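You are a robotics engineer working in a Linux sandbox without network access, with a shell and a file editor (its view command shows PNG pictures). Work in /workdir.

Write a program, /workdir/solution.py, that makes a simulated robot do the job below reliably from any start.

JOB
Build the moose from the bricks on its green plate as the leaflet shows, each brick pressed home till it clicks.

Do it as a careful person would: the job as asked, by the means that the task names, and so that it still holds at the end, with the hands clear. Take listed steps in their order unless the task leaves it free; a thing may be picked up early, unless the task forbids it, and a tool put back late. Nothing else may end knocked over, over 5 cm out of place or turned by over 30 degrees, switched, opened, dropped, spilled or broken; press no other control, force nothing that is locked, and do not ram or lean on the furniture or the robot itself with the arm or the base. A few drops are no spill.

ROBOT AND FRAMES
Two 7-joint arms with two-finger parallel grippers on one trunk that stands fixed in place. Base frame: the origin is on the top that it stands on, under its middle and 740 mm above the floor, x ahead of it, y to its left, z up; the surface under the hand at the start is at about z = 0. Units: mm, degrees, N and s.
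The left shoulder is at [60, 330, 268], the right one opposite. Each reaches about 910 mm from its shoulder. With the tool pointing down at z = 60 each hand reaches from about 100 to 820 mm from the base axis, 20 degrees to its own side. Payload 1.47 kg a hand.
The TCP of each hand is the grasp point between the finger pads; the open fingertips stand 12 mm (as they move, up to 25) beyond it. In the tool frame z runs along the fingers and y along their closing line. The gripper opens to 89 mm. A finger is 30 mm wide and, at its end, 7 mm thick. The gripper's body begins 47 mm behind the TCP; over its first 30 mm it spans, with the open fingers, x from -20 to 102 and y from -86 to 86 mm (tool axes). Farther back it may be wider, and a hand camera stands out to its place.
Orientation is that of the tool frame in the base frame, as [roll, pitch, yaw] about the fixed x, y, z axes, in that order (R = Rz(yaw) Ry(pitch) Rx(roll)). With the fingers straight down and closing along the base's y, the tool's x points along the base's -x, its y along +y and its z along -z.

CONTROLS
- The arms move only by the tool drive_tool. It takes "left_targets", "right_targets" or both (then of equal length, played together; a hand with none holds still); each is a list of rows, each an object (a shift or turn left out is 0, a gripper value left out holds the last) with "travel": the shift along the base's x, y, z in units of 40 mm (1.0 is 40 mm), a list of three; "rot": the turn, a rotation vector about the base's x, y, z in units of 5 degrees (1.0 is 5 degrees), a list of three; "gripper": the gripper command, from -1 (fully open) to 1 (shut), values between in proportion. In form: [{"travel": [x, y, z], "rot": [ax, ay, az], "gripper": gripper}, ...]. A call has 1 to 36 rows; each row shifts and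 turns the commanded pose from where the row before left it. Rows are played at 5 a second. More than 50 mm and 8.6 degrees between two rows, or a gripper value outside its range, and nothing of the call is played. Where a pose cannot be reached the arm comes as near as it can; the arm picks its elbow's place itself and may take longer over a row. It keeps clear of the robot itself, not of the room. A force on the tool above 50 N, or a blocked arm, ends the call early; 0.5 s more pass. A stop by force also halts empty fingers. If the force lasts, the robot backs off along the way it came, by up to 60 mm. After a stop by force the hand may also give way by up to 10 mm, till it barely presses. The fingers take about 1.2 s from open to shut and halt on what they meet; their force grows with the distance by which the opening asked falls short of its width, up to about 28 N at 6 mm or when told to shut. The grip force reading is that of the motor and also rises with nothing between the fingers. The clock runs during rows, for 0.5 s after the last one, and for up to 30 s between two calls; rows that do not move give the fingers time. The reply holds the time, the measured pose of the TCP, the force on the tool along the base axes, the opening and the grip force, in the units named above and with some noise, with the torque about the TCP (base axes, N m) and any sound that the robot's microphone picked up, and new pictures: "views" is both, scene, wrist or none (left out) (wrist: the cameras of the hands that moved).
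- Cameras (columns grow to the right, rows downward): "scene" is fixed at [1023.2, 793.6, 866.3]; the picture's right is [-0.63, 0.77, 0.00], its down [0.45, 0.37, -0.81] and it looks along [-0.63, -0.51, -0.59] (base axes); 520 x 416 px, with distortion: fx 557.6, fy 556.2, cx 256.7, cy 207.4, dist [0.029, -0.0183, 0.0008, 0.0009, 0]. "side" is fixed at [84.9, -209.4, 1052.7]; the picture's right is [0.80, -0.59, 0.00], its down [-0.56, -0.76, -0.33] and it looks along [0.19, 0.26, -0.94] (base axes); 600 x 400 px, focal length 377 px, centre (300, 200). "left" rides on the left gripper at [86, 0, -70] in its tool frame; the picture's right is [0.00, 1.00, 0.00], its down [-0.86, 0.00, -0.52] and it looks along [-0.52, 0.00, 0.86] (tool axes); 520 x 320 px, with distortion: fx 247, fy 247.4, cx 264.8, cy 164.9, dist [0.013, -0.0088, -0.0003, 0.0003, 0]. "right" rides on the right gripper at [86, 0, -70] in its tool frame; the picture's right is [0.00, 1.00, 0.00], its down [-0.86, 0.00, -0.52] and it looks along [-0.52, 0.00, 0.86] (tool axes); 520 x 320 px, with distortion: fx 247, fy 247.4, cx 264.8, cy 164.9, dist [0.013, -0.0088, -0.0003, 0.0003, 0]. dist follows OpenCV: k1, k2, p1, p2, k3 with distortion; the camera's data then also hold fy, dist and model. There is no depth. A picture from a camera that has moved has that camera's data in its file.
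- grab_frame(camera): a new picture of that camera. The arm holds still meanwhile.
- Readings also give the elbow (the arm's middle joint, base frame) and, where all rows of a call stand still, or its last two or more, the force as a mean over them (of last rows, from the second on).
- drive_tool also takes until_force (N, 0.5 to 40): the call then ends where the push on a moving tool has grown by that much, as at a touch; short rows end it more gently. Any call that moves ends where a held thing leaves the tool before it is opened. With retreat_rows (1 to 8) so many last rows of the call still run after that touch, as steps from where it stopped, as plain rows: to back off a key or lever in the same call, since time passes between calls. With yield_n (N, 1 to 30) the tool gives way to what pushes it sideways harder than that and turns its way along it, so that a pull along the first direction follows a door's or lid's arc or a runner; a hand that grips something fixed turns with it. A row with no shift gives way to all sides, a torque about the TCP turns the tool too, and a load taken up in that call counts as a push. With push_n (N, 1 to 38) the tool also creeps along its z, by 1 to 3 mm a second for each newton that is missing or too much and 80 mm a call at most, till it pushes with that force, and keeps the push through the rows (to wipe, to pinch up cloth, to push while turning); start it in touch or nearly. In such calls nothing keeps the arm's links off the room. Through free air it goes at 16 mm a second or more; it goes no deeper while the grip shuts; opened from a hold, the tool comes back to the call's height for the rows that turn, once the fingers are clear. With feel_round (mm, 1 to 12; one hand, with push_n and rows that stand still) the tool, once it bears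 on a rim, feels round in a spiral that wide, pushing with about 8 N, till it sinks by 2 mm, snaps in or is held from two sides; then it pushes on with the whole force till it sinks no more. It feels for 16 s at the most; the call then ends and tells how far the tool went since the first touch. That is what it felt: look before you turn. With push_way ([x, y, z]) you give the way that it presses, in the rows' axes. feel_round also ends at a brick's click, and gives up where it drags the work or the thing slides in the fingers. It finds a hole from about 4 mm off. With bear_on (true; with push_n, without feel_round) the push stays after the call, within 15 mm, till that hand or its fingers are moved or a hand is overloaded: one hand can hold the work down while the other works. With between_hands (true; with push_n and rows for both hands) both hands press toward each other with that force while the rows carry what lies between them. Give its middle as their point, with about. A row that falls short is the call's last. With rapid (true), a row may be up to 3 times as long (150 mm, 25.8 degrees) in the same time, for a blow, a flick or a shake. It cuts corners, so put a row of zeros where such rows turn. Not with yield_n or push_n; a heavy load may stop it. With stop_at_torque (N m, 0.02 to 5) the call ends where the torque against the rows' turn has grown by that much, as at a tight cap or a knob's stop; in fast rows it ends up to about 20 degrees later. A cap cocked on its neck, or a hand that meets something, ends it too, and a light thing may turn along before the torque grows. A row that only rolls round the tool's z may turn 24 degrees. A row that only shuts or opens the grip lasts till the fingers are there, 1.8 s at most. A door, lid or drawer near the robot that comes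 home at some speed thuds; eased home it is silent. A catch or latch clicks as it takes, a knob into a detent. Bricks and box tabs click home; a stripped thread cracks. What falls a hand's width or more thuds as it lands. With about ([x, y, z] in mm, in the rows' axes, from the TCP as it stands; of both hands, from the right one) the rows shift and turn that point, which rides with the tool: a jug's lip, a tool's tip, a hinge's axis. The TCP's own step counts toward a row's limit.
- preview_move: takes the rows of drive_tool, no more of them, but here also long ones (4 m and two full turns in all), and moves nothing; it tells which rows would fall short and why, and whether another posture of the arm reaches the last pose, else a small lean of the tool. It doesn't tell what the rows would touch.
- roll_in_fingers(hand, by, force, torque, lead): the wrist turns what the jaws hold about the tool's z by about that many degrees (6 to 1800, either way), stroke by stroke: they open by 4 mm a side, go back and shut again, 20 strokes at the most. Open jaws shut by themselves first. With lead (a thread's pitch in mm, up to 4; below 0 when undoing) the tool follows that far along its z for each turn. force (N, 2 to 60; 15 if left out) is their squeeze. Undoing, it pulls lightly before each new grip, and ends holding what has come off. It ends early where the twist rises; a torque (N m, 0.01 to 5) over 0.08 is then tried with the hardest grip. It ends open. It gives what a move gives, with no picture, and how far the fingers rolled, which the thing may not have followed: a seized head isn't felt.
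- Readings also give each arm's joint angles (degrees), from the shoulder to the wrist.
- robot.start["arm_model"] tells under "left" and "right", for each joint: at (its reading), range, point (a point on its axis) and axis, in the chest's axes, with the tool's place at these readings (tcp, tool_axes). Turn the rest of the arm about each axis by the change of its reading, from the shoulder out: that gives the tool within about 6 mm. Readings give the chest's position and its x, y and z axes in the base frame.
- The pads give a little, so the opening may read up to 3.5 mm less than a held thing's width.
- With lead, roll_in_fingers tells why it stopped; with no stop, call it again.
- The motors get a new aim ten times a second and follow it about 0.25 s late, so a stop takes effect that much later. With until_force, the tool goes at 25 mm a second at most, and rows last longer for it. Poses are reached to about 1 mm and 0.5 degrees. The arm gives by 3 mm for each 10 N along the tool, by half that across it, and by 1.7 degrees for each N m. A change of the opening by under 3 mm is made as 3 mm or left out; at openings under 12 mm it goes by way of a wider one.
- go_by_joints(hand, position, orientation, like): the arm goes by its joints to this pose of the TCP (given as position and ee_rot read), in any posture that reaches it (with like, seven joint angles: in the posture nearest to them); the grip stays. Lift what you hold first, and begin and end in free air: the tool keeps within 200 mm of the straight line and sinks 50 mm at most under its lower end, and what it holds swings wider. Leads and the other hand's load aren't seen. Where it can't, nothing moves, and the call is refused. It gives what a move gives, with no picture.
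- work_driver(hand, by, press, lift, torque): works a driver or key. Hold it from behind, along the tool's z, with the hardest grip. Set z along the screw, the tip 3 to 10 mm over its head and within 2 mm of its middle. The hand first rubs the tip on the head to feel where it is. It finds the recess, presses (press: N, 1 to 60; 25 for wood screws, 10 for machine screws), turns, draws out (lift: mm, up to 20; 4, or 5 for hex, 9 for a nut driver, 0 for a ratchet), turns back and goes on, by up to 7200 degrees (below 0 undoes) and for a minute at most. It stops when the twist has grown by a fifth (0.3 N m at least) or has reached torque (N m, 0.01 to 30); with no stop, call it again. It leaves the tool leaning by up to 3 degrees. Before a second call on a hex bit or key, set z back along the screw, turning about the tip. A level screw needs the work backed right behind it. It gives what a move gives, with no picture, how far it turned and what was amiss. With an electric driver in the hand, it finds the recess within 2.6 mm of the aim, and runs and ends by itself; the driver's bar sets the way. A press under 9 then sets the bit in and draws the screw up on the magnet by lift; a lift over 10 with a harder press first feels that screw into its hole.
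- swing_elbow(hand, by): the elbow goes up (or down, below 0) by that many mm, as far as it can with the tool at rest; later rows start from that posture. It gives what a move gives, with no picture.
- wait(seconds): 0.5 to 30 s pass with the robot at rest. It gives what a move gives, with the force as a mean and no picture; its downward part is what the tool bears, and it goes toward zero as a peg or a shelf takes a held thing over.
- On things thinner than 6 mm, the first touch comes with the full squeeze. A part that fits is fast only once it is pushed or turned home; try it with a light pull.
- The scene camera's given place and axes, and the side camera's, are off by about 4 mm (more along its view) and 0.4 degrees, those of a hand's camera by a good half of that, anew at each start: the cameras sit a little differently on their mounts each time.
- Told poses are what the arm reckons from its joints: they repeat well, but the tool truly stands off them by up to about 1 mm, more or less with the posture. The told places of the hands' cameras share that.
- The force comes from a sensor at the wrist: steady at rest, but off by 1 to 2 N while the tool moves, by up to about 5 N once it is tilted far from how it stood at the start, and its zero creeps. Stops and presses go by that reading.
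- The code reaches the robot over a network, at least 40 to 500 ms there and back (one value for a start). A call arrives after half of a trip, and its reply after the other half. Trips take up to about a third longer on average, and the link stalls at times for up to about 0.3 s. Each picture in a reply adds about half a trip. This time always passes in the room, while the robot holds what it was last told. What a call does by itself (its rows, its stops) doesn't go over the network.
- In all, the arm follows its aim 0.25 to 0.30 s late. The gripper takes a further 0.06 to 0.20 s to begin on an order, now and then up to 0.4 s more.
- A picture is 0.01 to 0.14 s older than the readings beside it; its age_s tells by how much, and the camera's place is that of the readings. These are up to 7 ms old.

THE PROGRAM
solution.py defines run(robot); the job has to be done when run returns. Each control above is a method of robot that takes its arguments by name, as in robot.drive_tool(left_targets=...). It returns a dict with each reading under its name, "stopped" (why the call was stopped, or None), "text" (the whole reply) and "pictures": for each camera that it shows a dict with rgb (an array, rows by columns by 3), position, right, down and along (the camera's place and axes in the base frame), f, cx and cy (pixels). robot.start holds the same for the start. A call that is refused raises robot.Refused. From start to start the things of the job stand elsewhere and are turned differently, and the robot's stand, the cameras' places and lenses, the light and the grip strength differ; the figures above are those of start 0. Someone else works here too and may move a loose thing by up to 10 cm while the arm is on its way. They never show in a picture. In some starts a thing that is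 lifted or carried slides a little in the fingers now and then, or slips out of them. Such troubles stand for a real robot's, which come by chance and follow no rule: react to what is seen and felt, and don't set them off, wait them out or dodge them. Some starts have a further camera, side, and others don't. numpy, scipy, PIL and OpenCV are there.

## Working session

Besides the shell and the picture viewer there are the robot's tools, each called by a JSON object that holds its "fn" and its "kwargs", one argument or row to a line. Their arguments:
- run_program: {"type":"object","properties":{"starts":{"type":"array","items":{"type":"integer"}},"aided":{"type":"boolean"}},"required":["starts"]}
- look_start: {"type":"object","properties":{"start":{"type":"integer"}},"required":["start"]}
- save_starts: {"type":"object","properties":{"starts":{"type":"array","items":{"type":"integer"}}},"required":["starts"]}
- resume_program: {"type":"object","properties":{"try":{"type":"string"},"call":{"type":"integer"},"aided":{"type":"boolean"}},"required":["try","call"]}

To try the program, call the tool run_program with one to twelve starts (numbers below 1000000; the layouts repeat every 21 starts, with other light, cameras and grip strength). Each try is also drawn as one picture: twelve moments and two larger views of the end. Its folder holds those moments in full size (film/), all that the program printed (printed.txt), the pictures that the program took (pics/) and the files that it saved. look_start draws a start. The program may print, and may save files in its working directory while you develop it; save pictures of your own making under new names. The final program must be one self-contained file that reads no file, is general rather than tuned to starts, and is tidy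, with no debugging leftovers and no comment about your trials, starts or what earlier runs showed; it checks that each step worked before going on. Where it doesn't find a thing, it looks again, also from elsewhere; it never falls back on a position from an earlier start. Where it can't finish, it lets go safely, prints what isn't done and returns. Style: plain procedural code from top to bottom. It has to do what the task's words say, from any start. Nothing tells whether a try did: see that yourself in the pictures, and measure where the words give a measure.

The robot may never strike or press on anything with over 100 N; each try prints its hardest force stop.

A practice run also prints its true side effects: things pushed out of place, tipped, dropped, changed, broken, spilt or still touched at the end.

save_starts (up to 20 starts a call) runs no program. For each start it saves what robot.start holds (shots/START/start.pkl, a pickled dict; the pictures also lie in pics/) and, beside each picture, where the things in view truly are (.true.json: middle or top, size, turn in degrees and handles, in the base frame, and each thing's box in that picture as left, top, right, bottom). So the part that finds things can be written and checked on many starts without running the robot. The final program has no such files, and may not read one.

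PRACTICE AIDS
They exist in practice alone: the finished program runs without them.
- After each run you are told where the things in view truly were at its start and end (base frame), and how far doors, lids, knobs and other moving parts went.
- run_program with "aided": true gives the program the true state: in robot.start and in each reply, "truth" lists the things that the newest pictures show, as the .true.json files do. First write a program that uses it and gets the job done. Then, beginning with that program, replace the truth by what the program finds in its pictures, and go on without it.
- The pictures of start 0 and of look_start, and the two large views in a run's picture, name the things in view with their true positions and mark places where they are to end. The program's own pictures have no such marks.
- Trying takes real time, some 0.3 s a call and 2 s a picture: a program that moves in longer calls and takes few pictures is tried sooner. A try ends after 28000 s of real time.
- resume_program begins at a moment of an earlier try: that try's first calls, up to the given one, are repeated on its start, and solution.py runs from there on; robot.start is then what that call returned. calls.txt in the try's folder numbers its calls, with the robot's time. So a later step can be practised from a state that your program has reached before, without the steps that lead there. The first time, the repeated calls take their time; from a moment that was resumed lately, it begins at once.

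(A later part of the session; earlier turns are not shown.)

View /workdir/w/a.png

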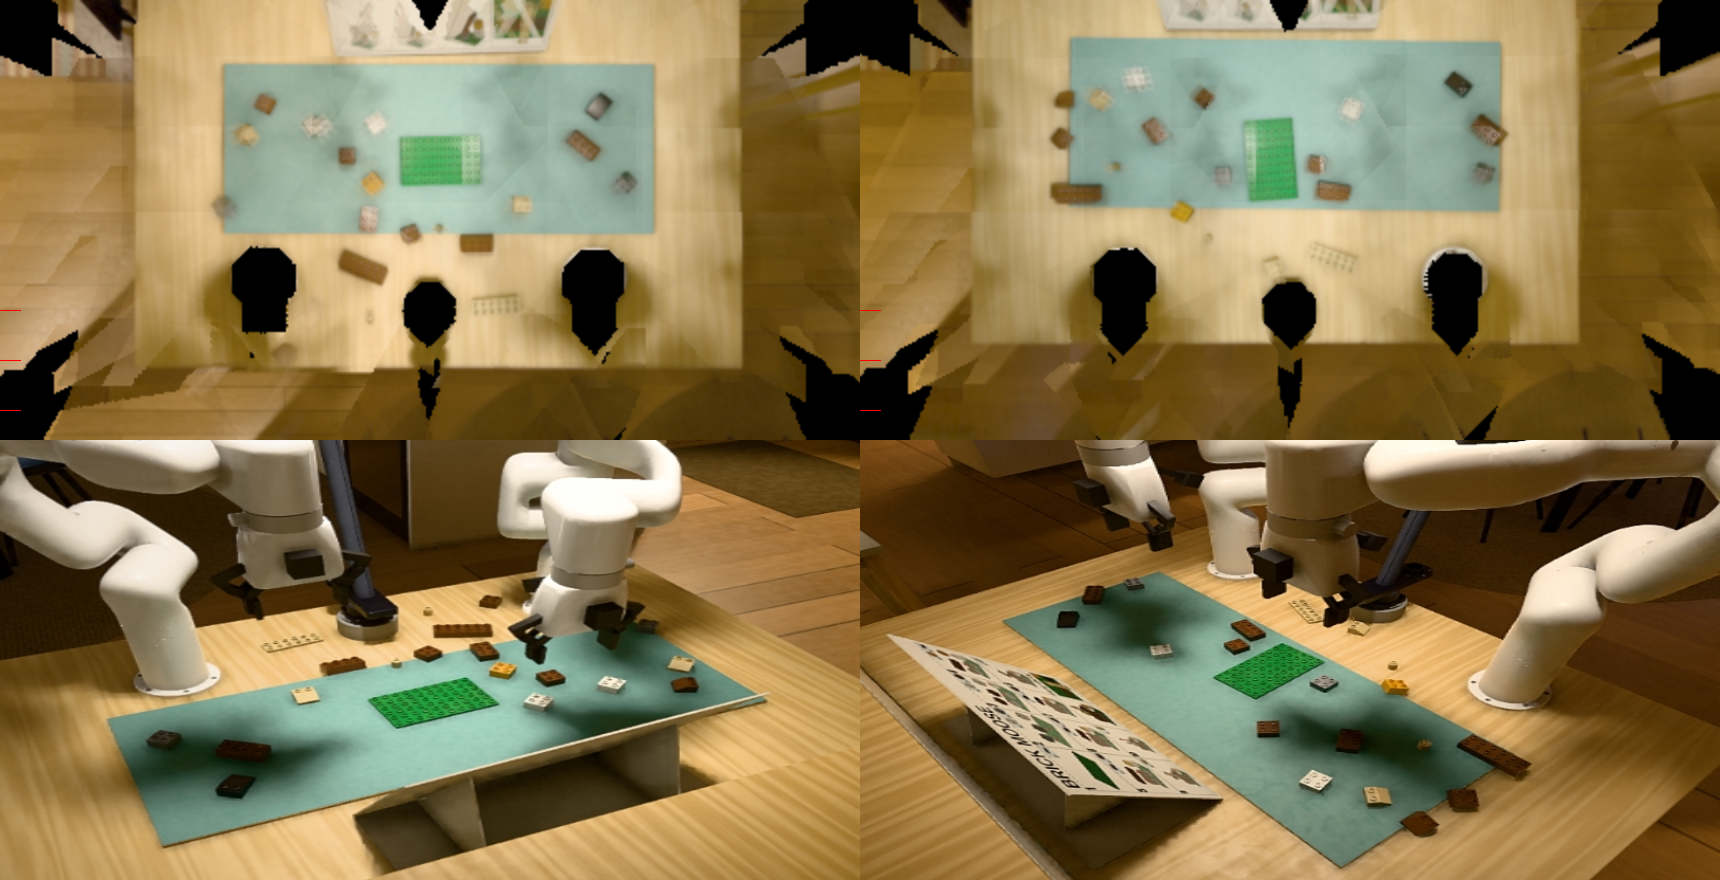

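```bash
cd /workdir/w && wc -l vis.py mot.py main.py hook.py exp.py && cat mk.sh && sed -n 1,420p vis.py
```

```text
  656 vis.py
  258 mot.py
  724 main.py
   39 hook.py
   47 exp.py
 1724 total
#!/bin/bash
# dev build: mk.sh [extra.py]
cd /workdir/w; cat vis.py mot.py main.py hook.py $1 > ../solution.py; python3 -m pyflakes ../solution.py 2>/dev/null; python3 -c "import ast;ast.parse(open('/workdir/solution.py').read())"
from itertools import product

import cv2
import numpy as np
from scipy import fft
from scipy.optimize import linear_sum_assignment
from scipy.spatial.transform import Rotation

# Sizes of the bricks and of the mat, in mm.
PITCH, HIGH, THIN, PLAY = 16.0, 19.2, 6.4, 0.1
STUD_HIGH, STUD_R, HOLE_R, LIP, WALL = 4.2, 4.75, 3.0, 3.5, 2.0
MAT = 9.0

# The leaflet in its order: colour, shape, middle in stud columns and rows of the plate, height above the plate, turn.
LEAFLET = [
    ('grey', '2x2', 1.5, 1.5, 0, 0), ('grey', '2x2', 5.5, 1.5, 0, 0), ('white', '2x2', 8.5, 4.5, 0, 0),
    ('brown', '2x2', 1.5, 1.5, HIGH, 0), ('brown', '2x2', 5.5, 1.5, HIGH, 0), ('white', '2x2', 8.5, 4.5, HIGH, 0),
    ('brown', '2x6', 3.5, 1.5, 2 * HIGH, 0), ('yellow', '2x2', 8.5, 4.5, 2 * HIGH, 0),
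    ('brown', '2x3', 2, 1.5, 3 * HIGH, 0), ('brown', '2x4', 5.5, 1.5, 3 * HIGH, 0),
    ('brown', 'slope', 3.5, 1.5, 4 * HIGH, 180), ('brown', '2x4', 6.5, 1.5, 4 * HIGH, 0),
    ('brown', '2x2', 5.5, 1.5, 5 * HIGH, 0), ('black', 'long slope', 8, 1.5, 5 * HIGH, 0),
    ('beige', 'flat', 5.5, 1.5, 6 * HIGH, 90),
    ('beige', 'slope', 5.5, -0.5, 6 * HIGH + THIN, 90), ('beige', 'slope', 5.5, 3.5, 6 * HIGH + THIN, -90),
    ('beige', 'round', 6, -1, 7 * HIGH + THIN, 0), ('beige', 'round', 6, 4, 7 * HIGH + THIN, 0),
]
ANTLERS = LEAFLET[-4:]
COLOURS = {'grey': (148, 150, 138), 'white': (248, 253, 223), 'brown': (110, 68, 18), 'yellow': (236, 170, 22),
           'beige': (228, 205, 132), 'black': (40, 31, 16), 'mat': (120, 170, 150), 'wood': (238, 205, 130)}

X, Y, Z = np.eye(3)
SIDE = {'left': 1, 'right': -1}
AREA, CELL = ((-80, -760), (620, 760)), 4
OUTER, INNER, LIMB = 0, 1, 2

DOWN = np.diag([-1.0, 1, -1])
OPEN, WRIST, SHOULDER, REST, LOW, FAR = 88.7, 200, (60, 330), (230, 620, 280), 76, 30
LOOK, LIFT, HOVER = 70, 40, 30
RETRIES = [(0, 0), (0, 0), (0, 0), (0.8, 0), (-0.8, 0), (0, 0.8), (0, -0.8)]
SURVEY = [(330, 520, 90), (330, 330, 90), (310, 160, 90), (400, 140, 10), (410, 150, 180), (410, 470, 180), (270, 530, 180),
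          (100, 570, 180), (330, 520, -90), (330, 320, -90), (300, 120, -120), (270, 140, 180), (120, 130, 180), (120, 150, 135)]
CALIBRATION = [(-130, 100), (-45, 140), (45, 100), (130, 140)]
NAMES = sorted({piece[1] for piece in LEAFLET})

MOUNT = {hand: np.eye(4) for hand in SIDE}
AIM, NOW, SCENE = {}, {}, {}


# ---------------------------------------------------------------- geometry

def turn(vector):
    return Rotation.from_rotvec(vector, degrees=True).as_matrix()


def turn_of(matrix):
    return Rotation.from_matrix(matrix).as_rotvec(degrees=True)


def pose(place=(0, 0, 0), rotation=np.eye(3)):
    frame = np.eye(4)
    frame[:3, :3], frame[:3, 3] = rotation, place
    return frame


def inverse(frame):
    return pose(-frame[:3, 3] @ frame[:3, :3], frame[:3, :3].T)


def apply(frame, points):
    return points @ frame[:3, :3].T + frame[:3, 3]


def backed(frame, by):
    return frame @ pose(-Z * by)


def raised(frame, by):
    return pose(Z * by) @ frame


def nudged(frame, step):
    return pose(frame[:3, 3] + step[:3], turn(step[3:]) @ frame[:3, :3])


def difference(frame, other):
    return np.r_[frame[:3, 3] - other[:3, 3], turn_of(frame[:3, :3] @ other[:3, :3].T)]


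def unit(vectors):
    return vectors / (np.linalg.norm(vectors, axis=-1, keepdims=True) + 1e-9)


def angle_between(first, second):
    return np.degrees(np.arccos(np.clip(unit(first) @ unit(second), -1, 1)))


def grid_points(low, high, step, z):
    xs, ys = np.meshgrid(np.arange(low[0], high[0], step), np.arange(low[1], high[1], step), indexing='ij')
    return np.dstack([xs, ys, np.full(xs.shape, z)]).astype(float)


def box(frame, low, high):
    low, high = np.array(low, float), np.array(high, float)
    return frame @ pose((low + high) / 2), (high - low) / 2


def rod(start, end, radius):
    axis = unit(end - start)
    across = unit(np.cross(axis, X if abs(axis[0]) < 0.9 else Y))
    frame = pose(start, np.c_[across, np.cross(axis, across), axis])
    return box(frame, (-radius, -radius, 0), (radius, radius, np.linalg.norm(end - start)))


def first_hit(eye, rays, boxes):
    """Where each ray first enters a box, in lengths of that ray."""
    nearest = np.full(len(rays), np.inf)
    for frame, half in boxes:
        origin = (eye - frame[:3, 3]) @ frame[:3, :3]
        slope = 1 / (frame[:3, :3].T @ rays.T + 1e-12)
        middle, spread = -origin[:, None] * slope, half[:, None] * np.abs(slope)
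        enter, leave = (middle - spread).max(0), (middle + spread).min(0)
        nearest = np.where((enter < leave) & (enter > 0), np.minimum(nearest, enter), nearest)
    return nearest


# ---------------------------------------------------------------- shapes
# An edge point is a row: place, direction, the normals of its two faces, its kind, its weight,
# the response that chance would give it, and whether it belongs to the body.

def line_edge(start, end, first, second, traits):
    count = max(1, round(np.linalg.norm(end - start) / 2.5))
    return [np.r_[start + (end - start) * (k + 0.5) / count, unit(end - start), first, second, traits] for k in range(count)]


def ring_edge(middle, radius, face, outward, traits):
    spokes = turn(np.outer(np.linspace(0, 360, round(2.5 * radius), endpoint=False), Z)) @ X
    return [np.r_[middle + radius * spoke, np.cross(Z, spoke), face, outward * spoke, traits] for spoke in spokes]


def barrel_edges(middle, radius, height):
    edges = []
    for angle in range(0, 360, 15):
        foot = middle + radius * turn(Z * angle) @ X
        edges += line_edge(foot, foot + Z * height, turn(Z * (angle - 7.5)) @ X, turn(Z * (angle + 7.5)) @ X, (LIMB, 1, 0, 1))
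    return edges


def make_shape(long, wide, height, sloped=False):
    """A piece with its origin in the middle of its underside; a slope falls toward x."""
    a, b = long * PITCH / 2 - PLAY, wide * PITCH / 2 - PLAY
    body, faint = (OUTER, 1, 0.03, 1), (OUTER, 0.7, 0.3, 1)
    far_end = [(a, LIP), (PITCH - a, height)] if sloped else [(a, height)]
    profile = np.array([(x, 0, z) for x, z in [(-a, 0), (a, 0), *far_end, (-a, height)]])
    edges = []
    if long == 1:
        edges += ring_edge(Z * height, a, Z, 1, body) + ring_edge(Z * 0, a, -Z, 1, body) + ring_edge(Z * 0, STUD_R, -Z, 0, body)
        edges += barrel_edges(Z * 0, a, height) + barrel_edges(Z * height, STUD_R, STUD_HIGH)
    else:
        following = np.roll(profile, -1, 0)
        normals = unit(np.cross(Y, profile - following)) * -1
        for k, corner in enumerate(profile):
            edges += line_edge(corner - b * Y, corner + b * Y, normals[k - 1], normals[k], faint if sloped and k in (2, 3) else body)
            for side in (-Y, Y):
                edges += line_edge(corner + b * side, following[k] + b * side, normals[k], side, body)
    studs = np.array([((i - (long - 1) / 2) * PITCH, (j - (wide - 1) / 2) * PITCH, height)
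                      for i in range(1 if sloped else long) for j in range(wide)])
    for foot in studs:
        edges += ring_edge(foot + Z * STUD_HIGH, STUD_R, Z, 1, (OUTER, 0.3, 0.2, 0))
        edges += ring_edge(foot + Z * STUD_HIGH, HOLE_R, Z, 0, (OUTER, 0.7, 0.25, 0))
        edges += ring_edge(foot, STUD_R, Z, 1, (INNER, 0.5, 0.3, 0))
    hull = np.array([(x, y, z) for x, _, z in profile for y in (-b, b)] + list(studs + Z * STUD_HIGH))
    return {'edges': np.array(edges), 'studs': studs, 'hull': hull, 'half': np.array([a, b, height / 2]), 'height': height, 'sloped': sloped, 'long': long,
            'radius': a if long == 1 else np.hypot(a, b), 'repeat': 360 if sloped else 0 if long == 1 else 90 if long == wide else 180}


SHAPES = {'2x2': make_shape(2, 2, HIGH), '2x3': make_shape(3, 2, HIGH), '2x4': make_shape(4, 2, HIGH), '2x6': make_shape(6, 2, HIGH),
          'flat': make_shape(6, 2, THIN), 'slope': make_shape(2, 2, HIGH, True), 'long slope': make_shape(3, 2, HIGH, True),
          'round': make_shape(1, 1, HIGH), 'plate': make_shape(10, 6, THIN)}


def corners(shape):
    a, b, h = shape['half']
    return np.array([(x, y, z) for x in (-a, a) for y in (-b, b) for z in (0, 2 * h)])


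def middle_of(shape, frame):
    return apply(frame, Z * shape['height'] / 2)


def footprint(shape, frame, points):
    """How far points lie outside a piece, seen from above."""
    hull = cv2.convexHull(apply(frame, corners(shape))[:, :2].astype(np.float32))[:, 0]
    sides = unit(np.roll(hull, -1, 0) - hull) @ [[0, -1], [1, 0]]
    return ((points[..., None, :2] - hull) * sides).sum(-1).max(-1)


def resting(shape, rotation, place, ground):
    return pose(np.r_[place[:2] - rotation[:2, 2] * shape['height'] / 2, ground - (shape['hull'] @ rotation[2]).min()], rotation)


def finger_reach(width):
    return np.interp(width, [0, 16, 32, 40, 50, 70, 89], [24.3, 25.3, 24.7, 24.0, 22.8, 18.6, 12.1])


def hand_boxes(tool, width):
    """The gripper as boxes: first the two fingers, then their links, the body and the camera."""
    tip, inner = finger_reach(width), width / 2
    sides = [tool, tool @ pose(rotation=turn(Z * 180))]
    boxes = [box(side, (-15, inner, tip - 30), (15, inner + 8, tip)) for side in sides]
    boxes += [box(side, (-15, inner, tip - 60), (15, inner + 16, tip - 25)) for side in sides]
    boxes += [box(side, (-18, inner, tip - 100), (18, inner + 42, tip - 55)) for side in sides]
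    return boxes + [box(tool, (-24, -52, -80), (24, 52, -47)), box(tool, (-40, -52, -230), (40, 52, -80)),
                    box(tool, (-58, -18, -115), (-30, 18, -72)), box(tool, (35, -22, -125), (108, 22, -58))]


def drum(frame, radius, low, high):
    """An upright cylinder as four boxes."""
    return [box(frame @ pose(rotation=turn(Z * yaw)), (-0.93 * radius, -0.39 * radius, low), (0.93 * radius, 0.39 * radius, high))
            for yaw in (0, 45, 90, 135)]


def stand_boxes():
    boxes = drum(pose(), 51, 0, 45) + [box(pose(), (-115, -28, 40), (70, 28, 97)), rod(Z * 90, np.array([-150, 0, 620.0]), 20)]
    for side in SIDE.values():
        foot = pose((SHOULDER[0], SHOULDER[1] * side, 0))
        boxes += drum(foot, 53, 0, 330) + drum(foot, 65, 0, 11) + [box(foot, (-100, -40, 0), (0, 40, 60))]
    return boxes


STAND = stand_boxes()


# ---------------------------------------------------------------- pictures

def make_view(picture, hand, tool):
    """A hand camera's picture without distortion, with its edges."""
    f, cx, cy = picture['f'], picture['cx'], picture['cy']
    size = picture['rgb'].shape[1::-1]
    lens = np.array([[f, 0, cx], [0, picture.get('fy', f), cy], [0, 0, 1]])
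    maps = cv2.initUndistortRectifyMap(lens, np.array(picture.get('dist', np.zeros(5)), float), None,
                                       np.array([[f, 0, cx], [0, f, cy], [0, 0, 1]]), size, cv2.CV_32FC1)
    rgb = cv2.remap(picture['rgb'].astype(np.float32), *maps, cv2.INTER_CUBIC, borderMode=cv2.BORDER_REPLICATE).clip(0, 255)
    smooth, level = cv2.GaussianBlur(rgb, (0, 0), 0.6), cv2.GaussianBlur(rgb, (0, 0), 2.5) + 14
    gx, gy = (cv2.Scharr(smooth, -1, *way) / 32 / level for way in ((1, 0), (0, 1)))
    tensor = np.dstack([(gx * gx).mean(2), (gx * gy).mean(2), (gy * gy).mean(2)])
    dimness = (level ** -2).mean(2)
    grain = np.percentile((tensor[..., 0] + tensor[..., 2]) / dimness, 20)
    tensor /= (0.022 ** 2 + 4 * grain * dimness)[..., None]
    field = np.dstack([tensor[..., 0] - tensor[..., 2], 2 * tensor[..., 1]]) / (tensor[..., :1] + tensor[..., 2:] + 1)
    axes = Rotation.from_matrix(np.c_[picture['right'], picture['down'], picture['along']]).as_matrix()
    return {'hand': hand, 'tool': tool, 'told': pose(picture['position'], axes), 'f': f, 'centre': np.array([cx, cy]),
            'rgb': rgb.astype(np.uint8), 'tensor': tensor.astype(np.float16), 'field': field.astype(np.float16),
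            'depth': np.full(rgb.shape[:2], 1e4, np.float16)}


def screened(view, boxes):
    """The view with what lies behind these boxes counted as unseen."""
    eye, size = camera(view), view['depth'].shape
    rows, columns = np.mgrid[1:size[0]:2, 1:size[1]:2]
    rays = np.c_[(np.c_[columns.ravel(), rows.ravel()] - view['centre']) / view['f'], np.ones(rows.size)] @ eye[:3, :3].T
    depth = first_hit(eye[:3, 3], rays, boxes).reshape(rows.shape).clip(0, 1e4).astype(np.float32)
    depth = cv2.resize(cv2.erode(depth, np.ones((5, 5))), size[::-1], interpolation=cv2.INTER_NEAREST)
    return dict(view, depth=np.minimum(view['depth'], depth).astype(np.float16))


def camera(view):
    return view['told'] @ MOUNT[view['hand']]


def project(view, points):
    """Pixels and depths of points, and whether the camera sees them."""
    frame = camera(view)
    local = (points - frame[:3, 3]) @ frame[:3, :3]
    depth = np.maximum(local[..., 2], 1e-3)
    pixels = view['centre'] + view['f'] * local[..., :2] / depth[..., None]
    rows, columns = view['depth'].shape
    inside = (np.abs(pixels - [columns / 2, rows / 2]) < [columns / 2 - 4, rows / 2 - 4]).all(-1)
    at = np.where(inside[..., None], pixels, 0).astype(int)
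    return pixels, depth, inside & (depth < view['depth'][at[..., 1], at[..., 0]])


def sample(image, pixels, blur=0.0):
    grid = np.clip(pixels, 0, np.array(image.shape[1::-1]) - 1).reshape(len(pixels), -1, 2)
    low, high = (grid.min((0, 1)) - 3 * blur).clip(0).astype(int), (grid.max((0, 1)) + 3 * blur).astype(int) + 2
    patch = image[low[1]:high[1], low[0]:high[0]].astype(np.float32)
    if blur:
        patch = cv2.GaussianBlur(patch, (0, 0), blur)
    values = cv2.remap(patch, (grid - low).astype(np.float32), None, cv2.INTER_LINEAR, borderMode=cv2.BORDER_REPLICATE)
    return values.reshape(pixels.shape[:-1] + image.shape[2:])


def best_views(views, place, most=5, radius=18):
    """The views that show a place nearest, most fully and in the best light."""
    ring = place + radius * np.array([[0, 0, 0], X, Y, -X, -Y])
    rated = []
    for k, view in enumerate(views):
        pixels, _, seen = project(view, ring)
        if seen.mean() > 0.5:
            light = min(sample(view['rgb'], pixels).mean() + 5, 50)
            rated.append((-seen.mean() ** 2 * light ** 0.5 / np.linalg.norm(camera(view)[:3, 3] - place), k))
    return [views[k] for _, k in sorted(rated)[:most]]


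# ---------------------------------------------------------------- fitting shapes to pictures

def facing(edges, eye):
    """Which edge points show from an eye, and which of them lie on the outline."""
    sight = eye[..., None, :] - edges[:, :3]
    first, second = (sight * edges[:, 6:9]).sum(-1) > 0, (sight * edges[:, 9:12]).sum(-1) > 0
    return np.choose(edges[:, 12].astype(int), [first | second, first & second, first ^ second]), first ^ second


def outline(view, edges, frame, boxes=()):
    """The edge points that a view shows: places, pixels, normals, pixels per mm, weights and chance responses."""
    eye = camera(view)[:3, 3]
    shows, rim = facing(edges, apply(inverse(frame), eye))
    edges, rim = edges[shows], rim[shows]
    points = apply(frame, edges[:, :3])
    pixels, depth, seen = project(view, points)
    seen &= first_hit(eye, points - eye, boxes) > 0.999
    scale = view['f'] / depth
    along = (project(view, points + 0.5 * edges[:, 3:6] @ frame[:3, :3].T)[0] - pixels) * 2 / scale[:, None]
    weights = edges[:, 13] * np.linalg.norm(along, axis=1).clip(0, 1.2)
    chance = edges[:, 14] + 0.3 * rim * edges[:, 15]
    return [values[seen] for values in (points, pixels, unit(along) @ [[0, 1], [-1, 0]], scale, weights, chance)]


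def edge_strength(tensor, normals):
    nx, ny = normals[..., 0], normals[..., 1]
    return np.maximum(tensor[..., 0] * nx * nx + 2 * tensor[..., 1] * nx * ny + tensor[..., 2] * ny * ny, 0)


def evidence(views, edges, frame, boxes=()):
    """By how much the views' edges agree with a pose beyond chance: as a sum for each view, and as a mean."""
    total, weight = 0, 1e-6
    for view in views:
        _, pixels, normals, _, weights, chance = outline(view, edges, frame, boxes)
        if len(pixels):
            tensor = sample(view['tensor'], pixels)
            energy = tensor[:, 0] + tensor[:, 2]
            total += ((2 * edge_strength(tensor, normals) - energy) / (energy + 1) - chance) @ weights
            weight += weights.sum()
    return total / max(len(views), 1), total / weight


def edge_equations(view, edges, frame, reach, boxes=()):
    """For each edge point: how a twist moves it across itself, how far off the picture's edge lies, and a weight."""
    points, pixels, normals, scale, weights, _ = outline(view, edges, frame, boxes)
    if len(points) < 10:
        return np.zeros((0, 6)), np.zeros(0), np.zeros(0)
    window = np.maximum(reach * scale, 1.0)
    steps = np.arange(-int(2 * window.max()) - 1, int(2 * window.max()) + 1.1)
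    tensor = sample(view['tensor'], pixels[:, None] + steps[:, None] * normals[:, None])
    across, energy = edge_strength(tensor, normals[:, None]), tensor[..., 0] + tensor[..., 2]
    quality = np.maximum(2 * across - energy, 0) / (energy + 2.5)
    size = np.sqrt(across)
    before, here, after = size[:, :-2], size[:, 1:-1], size[:, 2:]
    offset = steps[1:-1] + np.clip(0.5 * (after - before) / np.maximum(2 * here - before - after, 1e-6), -0.5, 0.5)
    merit = ((here >= before) & (here > after)) * quality[:, 1:-1] * np.exp(-0.5 * (offset / window[:, None]) ** 2)
    best = np.arange(len(points)), merit.argmax(1)
    push = np.c_[normals, -((pixels - view['centre']) * normals).sum(1) / view['f']] @ camera(view)[:3, :3].T * scale[:, None]
    return np.c_[push, np.cross(points, push)], offset[best], weights * merit[best] ** 2 / (merit.sum(1) + 1e-6)


def about(frame):
    """Turns a small motion about a frame's origin (mm, degrees) into a twist about the base's origin."""
    twist = np.eye(6)
    twist[:3, 3:] = np.cross(np.eye(3), frame[:3, 3])
    twist[:, 3:] *= np.pi / 180
    return twist


def refine(views, edges, start, freedom, reaches=(2.5, 2, 1.5, 1, 1, 0.7), boxes=lambda frame: (), axes=np.eye(3)):
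    """Draw a pose onto the views' edges; freedom tells how far it may shift along and turn about the axes."""
    both = np.kron(np.eye(2), axes)
    frame, stiffness = start, both @ np.diag(1 / np.array(freedom, float) ** 2) @ both.T
    for reach in reaches:
        slopes, offsets, weights = map(np.concatenate, zip(*[edge_equations(view, edges, frame, reach, boxes(frame)) for view in views]))
        slopes = slopes @ about(frame)
        weighted = slopes.T * weights / 2
        frame = nudged(frame, np.linalg.solve(weighted @ slopes + stiffness, weighted @ offsets - stiffness @ difference(frame, start)))
    return frame


def search(views, shape, frames, shift, step=1.5):
    """The best of these poses of a shape when each may slide level by up to shift, with its score."""
    edges, frames = shape['edges'], np.array(frames)
    middle = middle_of(shape, frames[0]) + Z * 0.3 * shape['height']
    size = fft.next_fast_len(int(2 * (shape['radius'] + shift + 14) / step))
    low = middle[:2] - size * step / 2
    points = edges[:, :3] @ frames[:, :3, :3].transpose(0, 2, 1) + frames[:, None, :3, 3]
    tangents = edges[:, 3:6] @ frames[:, :3, :3].transpose(0, 2, 1)
    spectrum, norm = 0, 1e-6
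    for view in views:
        eye = camera(view)[:3, 3]
        pixels, depth, seen = project(view, grid_points(low, low + (size - 0.5) * step, step, middle[2]))
        scale = view['f'] / max(depth[size // 2, size // 2], 60)
        field = sample(view['field'], pixels, 0.6 * step * scale) * seen[..., None]
        along = (project(view, points + tangents * 0.5)[0] - project(view, points)[0]) @ [1, 1j] * 2 / scale
        weights = edges[:, 13] * np.abs(along).clip(0, 1.2) * facing(edges, ((eye - frames[:, :3, 3])[:, None] @ frames[:, :3, :3])[:, 0])[0]
        cast = eye + (points - eye) * ((middle[2] - eye[2]) / (points[..., 2:] - eye[2]))
        cells = np.rint((cast[..., :2] - low) / step).astype(int) % size
        templates = np.zeros((len(frames), size, size), np.complex64)
        np.add.at(templates, (np.arange(len(frames))[:, None], cells[..., 0], cells[..., 1]),
                  (-weights * np.exp(2j * np.angle(along))).astype(np.complex64))
        spectrum = spectrum + fft.fft2(templates, overwrite_x=True).conj() * fft.fft2(field[..., 0] + 1j * field[..., 1])
        norm = norm + weights.sum(1)
    slides = np.arange(-int(shift / step), int(shift / step) + 1)
    scores = fft.ifft2(spectrum, overwrite_x=True).real[:, slides[:, None], slides] / np.sqrt(norm)[:, None, None]
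    k, i, j = np.unravel_index(scores.argmax(), scores.shape)
    return scores[k, i, j], pose((slides[i] * step, slides[j] * step, 0)) @ frames[k]


def calibrate(views, frame):
    """Fit the mounts of both hand cameras and the plate's pose to views of the plate."""
    edges = SHAPES['plate']['edges']
    mounts = np.concatenate([difference(MOUNT[hand], pose()) for hand in SIDE])
    stiffness = np.r_[[1e-3] * 6, np.tile([1 / 5, 1 / 5, 1 / 16, 12, 12, 12], 2)]
    for reach in (7, 7, 5, 4, 3, 3, 2, 2, 1.5, 1, 1, 0.7):
        normal, pull = np.diag(stiffness), -stiffness * np.r_[np.zeros(6), mounts]
        for view in views:
```

```bash
cd /workdir/w && sed -n 420,660p vis.py
```

```text
        for view in views:
            slopes, offsets, weights = edge_equations(view, edges[edges[:, 15] > 0] if reach > 2.5 else edges, frame, reach)
            eye, first = camera(view), 6 if view['hand'] == 'left' else 12
            full = np.zeros((len(slopes), 18))
            full[:, :6] = slopes @ about(frame)
            full[:, first:first + 6] = -slopes @ about(eye) @ np.kron(np.eye(2), eye[:3, :3])
            weighted = full.T * weights * 20 / (weights.sum() + 20)
            normal, pull = normal + weighted @ full, pull + weighted @ offsets
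        step = np.linalg.solve(normal, pull)
        frame, mounts = nudged(frame, step[:6]), mounts + step[6:]
        MOUNT.update(left=nudged(pose(), mounts[:6]), right=nudged(pose(), mounts[6:]))
    return frame


# ---------------------------------------------------------------- finding things

def chart(views, measure, z):
    """Each view's measure on the cells of the work area, and how well the view sees each cell."""
    points = grid_points(*AREA, CELL, z)
    values, weights = [], []
    for view in views:
        pixels, _, seen = project(view, points)
        values.append(sample(measure(view), pixels))
        weights.append((seen * (250 / np.linalg.norm(points - camera(view)[:3, 3], axis=-1)) ** 3).astype(np.float32))
    return np.array(values), np.array(weights)


def mosaic(views):
    colours, weights = chart(views, lambda view: cv2.GaussianBlur(view['rgb'], (0, 0), 1.2), MAT)
    weights = weights * (colours.mean(-1) + 5)
    return cv2.split(np.einsum('vxyc,vxy->xyc', colours, weights) / (weights.sum(0)[..., None] + 0.1))


def cornerness(view):
    tensor = view['tensor'].astype(np.float32)
    tensor /= tensor[..., :1] + tensor[..., 2:] + 10
    xx, xy, yy = cv2.split(cv2.GaussianBlur(tensor, (0, 0), 5))
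    return xx + yy - np.hypot(xx - yy, 2 * xy)


def clutter(views):
    """How much the views agree that something with corners lies on each cell."""
    values, weights = chart(views, cornerness, 20)
    mean = np.exp((np.log(values + 0.02) * weights).sum(0) / (weights.sum(0) + 1e-6)) * (weights.sum(0) > 0.1)
    return cv2.GaussianBlur(mean, (0, 0), 1.5)


def peak(values):
    return np.r_[AREA[0] + CELL * np.array(np.unravel_index(values.argmax(), values.shape)), 0.0]


def find_mat(views):
    red, green, _ = mosaic(views)
    mask = cv2.morphologyEx((green > 1.08 * red).astype(np.uint8), cv2.MORPH_OPEN, np.ones((3, 3)))
    count, labels, stats, _ = cv2.connectedComponentsWithStats(mask)
    if count < 2:
        return None
    mask = labels == 1 + stats[1:, cv2.CC_STAT_AREA].argmax()
    mask &= (mask.sum(1) > 0.45 * mask.sum(1).max())[:, None] & (mask.sum(0) > 0.45 * mask.sum(0).max())
    middle, sides, angle = cv2.minAreaRect(np.argwhere(mask).astype(np.float32) * CELL)
    return pose(np.r_[np.add(middle, AREA[0]), 0], turn(Z * angle)), np.array(sides) / 2 - 1


def off_mat(mat, points):
    """How far points lie outside the mat (below 0: inside)."""
    frame, half = mat
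    return (np.abs(apply(inverse(frame), points)[..., :2]) - half).max(-1)


def find_plate(views):
    red, green, blue = mosaic(views)
    place = peak(cv2.blur((green - np.maximum(red, blue)).clip(0, None), (24, 24)))
    shape = SHAPES['plate']
    return search(best_views(views, place, 4, 60), shape, [resting(shape, turn(Z * yaw), place, MAT - 2) for yaw in range(0, 180, 3)], 50, 2.5)[1]


def stances(shape, place, mat):
    """The poses in which a piece may rest around a place, in groups of one tilt and height."""
    frame, half = mat
    radius, gap, local = shape['radius'], off_mat(mat, place), apply(inverse(frame), place)
    bases = [(np.eye(3), shape['repeat'])] + [(turn(Y * 90), 360)] * (shape['long'] == 1)
    groups = []
    for base, repeat in bases:
        spins = turn(np.outer(np.linspace(0, repeat, max(1, round(repeat * max(radius, 18) / 260)), endpoint=False), Z)) @ base
        for ground in [0.0] * int(gap > -10) + [MAT] * int(gap < radius):
            groups.append([resting(shape, spin, place, ground) for spin in spins])
        for axis in (0, 1):
            if max(gap, abs(abs(local[axis]) - half[axis])) < radius + 10:
                hinge = np.cross(Z, frame[:3, axis] * np.sign(local[axis]))
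                groups += [[resting(shape, turn(hinge * tilt) @ spin, place, 0) for spin in spins] for tilt in (11, 23)]
    return groups


def grounded(shape, frame, mat):
    """A piece's pose set flat on the mat or the table, or None if it leans or lies on something else."""
    middle, axis = middle_of(shape, frame), np.abs(frame[2, :3]).argmax()
    up = frame[:3, axis] * np.sign(frame[2, axis])
    flat = resting(shape, turn(unit(np.cross(up, Z)) * angle_between(up, Z)) @ frame[:3, :3], middle, 0)
    height, gap = middle[2] - middle_of(shape, flat)[2], off_mat(mat, middle)
    at_edge = abs(gap) < shape['radius'] + 5
    ground = MAT * (height > MAT / 2 if at_edge else gap < 0)
    return raised(flat, ground) if angle_between(up, Z) < (4 if at_edge else 8) and abs(height - ground) < 5 else None


def tint(views, shape, frame, mat):
    """A piece's colour in the light that the ground around it shows, as logarithms."""
    a, b, h = shape['half']
    if shape['sloped']:
        spots = [(x, y, np.interp(x, [PITCH - a, a], [HIGH, LIP])) for x in (20 - a, a - 6) for y in (-9, 0, 9)]
    elif shape['long'] == 1:
        spots = [(x, y, 2 * h) for x in (-4.4, 4.4) for y in (-4.4, 4.4)]
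    else:
        spots = [(x, y, 2 * h) for x in np.arange(PITCH - a, a - 8, PITCH) for y in (-12, 0, 12)] + [(4 - a, 0, 2 * h), (a - 4, 0, 2 * h)]
    spots = apply(frame, np.array(spots))
    around = grid_points(frame[:2, 3] - a - 30, frame[:2, 3] + a + 30, 5, 0).reshape(-1, 3)
    gap, side = footprint(shape, frame, around), off_mat(mat, around)
    near = (gap > 6) & (gap < 18) & (np.abs(side) > 8)
    around, on_mat = around[near], side[near] < 0
    around[:, 2] = MAT * on_mat
    ground = np.log(np.where(on_mat[:, None], COLOURS['mat'], COLOURS['wood']))
    values, weights = [], []
    for view in views:
        eye = camera(view)[:3, 3]
        pixels, _, seen = project(view, spots)
        beside, _, free = project(view, around)
        free &= first_hit(eye, around - eye, [box(frame, (-a - 2, -b - 2, 0), (a + 2, b + 2, 2 * h + 6))]) > 1
        if seen.sum() > 2 and free.sum() > 5:
            light = np.log(sample(view['rgb'], beside[free]) + 4) - ground[free]
            values.append(np.median(np.log(sample(view['rgb'], pixels[seen]) + 4), 0) - np.median(light, 0))
            weights.append(np.exp(2 * min(np.percentile(light.mean(1), 20), -0.3)))
    if not values:
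        return None
    return np.percentile(values, 40, axis=0, weights=weights, method='inverted_cdf')


def colour_gap(shade, colour):
    if shade is None:
        return 0.5
    gap = shade - np.log(COLOURS[colour])
    return np.hypot(1.5 * gap[:2].mean(), 0.6 * (gap[0] - gap[2]))


def guesses(views, place, mat, names):
    """Shapes and poses that might explain what lies at a place."""
    views = best_views(views, place * [1, 1, 0] + Z * 18)
    if not views:
        return []
    rough = [(*search(views[:4], SHAPES[name], group, SHAPES[name]['half'][0] + 6), name)
             for name in names for group in stances(SHAPES[name], place, mat)]
    rough.sort(key=lambda item: -item[0])
    found = []
    for k, (score, start, name) in enumerate(rough):
        if score < 0.45 * rough[0][0] * (name != 'round') or sum(other[2] == name for other in rough[:k]) >= 3:
            continue
        shape = SHAPES[name]
        level = abs(off_mat(mat, start[:3, 3])) > shape['radius'] + 5
        for start in [start] + [start @ pose(Z * HIGH, turn(Y * 180))] * int(name == 'round' and start[2, 2] < 0.5):
            frame = refine(views, shape['edges'], start, [5, 5, 1, 0.3, 0.3, 10] if level else [5, 5, 3, 6, 6, 10], (2.5, 2, 1.5, 1, 1))
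            score, mean = evidence(views, shape['edges'], frame)
            if mean > 0.06 and clear_of_stand(apply(frame, corners(shape) * 0.7)).all():
                flat = grounded(shape, frame, mat)
                found.append({'shape': name, 'pose': frame if flat is None else flat, 'score': score, 'mean': mean})
    return found


def clear_of_stand(points):
    """Whether points lie ahead of the table's rear edge and beside the feet of the arms and the trunk."""
    x, y = points[..., 0], np.abs(points[..., 1])
    return (x > -50) & (np.hypot(x - 60, y - 330) > 62) & (np.hypot(x, y) > 50) & ((x > 60) | (np.abs(y - 330) > 45))


def settle(pool, known):
    """The best guesses that don't overlap, each with the other shapes that it might have."""
    things = []
    for guess in sorted(pool, key=lambda item: -item['score']):
        if any(overlap(guess, other) for other in known):
            continue
        rivals = [thing for thing in things if overlap(guess, thing)]
        if not rivals:
            things.append(dict(guess, options={guess['shape']: guess}))
        elif len(rivals) == 1:
            rivals[0]['options'].setdefault(guess['shape'], guess)
    return things


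def overlap(first, second):
    if np.linalg.norm(first['pose'][:2, 3] - second['pose'][:2, 3]) > SHAPES[first['shape']]['radius'] + SHAPES[second['shape']]['radius'] + 20:
        return False

    def inside(one, other):
        spots = np.array([(x, y, 1) for x in np.linspace(-0.85, 0.85, 7) for y in (-0.8, 0, 0.8)]) * SHAPES[one['shape']]['half']
        return (footprint(SHAPES[other['shape']], other['pose'], apply(one['pose'], spots)) < -2).any()
    return inside(first, second) or inside(second, first)


def find_things(views, mat, known, names, region, tries):
    """Things in a region of the chart that aren't among the known ones, the clearest first."""
    cells = grid_points(*AREA, CELL, 0)
    busy = clutter(views) * region
    pool, things = [], []
    for _ in range(tries):
        for thing in known + [thing for thing in things if thing['mean'] > 0.2]:
            busy[footprint(SHAPES[thing['shape']], thing['pose'], cells) < 15] = 0
        if busy.max() < 0.08:
            break
        place = peak(busy)
        busy[np.linalg.norm(cells - place, axis=-1) < 22] = 0
        pool += guesses(views, place, mat, names)
        things = settle(pool, known)
    for thing in things:
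        shape = SHAPES[thing['shape']]
        thing['tint'] = tint(best_views(views, middle_of(shape, thing['pose']), 7), shape, thing['pose'], mat)
    return things


def likeness(thing, colour, name):
    """How well a thing passes for a piece of the leaflet; below 0 it doesn't."""
    if name not in thing['options']:
        return -1
    option = thing['options'][name]
    return 2 * option['score'] / thing['score'] - 1.9 + 1.8 * min(option['mean'] / 0.25, 1) - min(colour_gap(thing['tint'], colour), 1.2)


def match_up(things, wanted):
    """For each wanted piece the thing that is taken for it, or None."""
    merit = np.array([[likeness(thing, *piece[:2]) for thing in things] + [0.0] * len(wanted) for piece in wanted])
    return [things[k] if k < len(things) else None for k in linear_sum_assignment(-merit)[1]]


def far_edge(mat):
    return apply(mat[0], np.array([(x, y, 0) for x in (-1, 1) for y in (-1, 1)]) * np.r_[mat[1], 0])[:, 0].max()


def work_region(mat):
    cells = grid_points(*AREA, CELL, 0)
    region = (cells[..., 0] < far_edge(mat) - 15) & (np.abs(cells[..., 1] - mat[0][1, 3]) < 520)
    return region & (cv2.erode(clear_of_stand(cells).astype(np.uint8), np.ones((7, 7))) > 0)
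```

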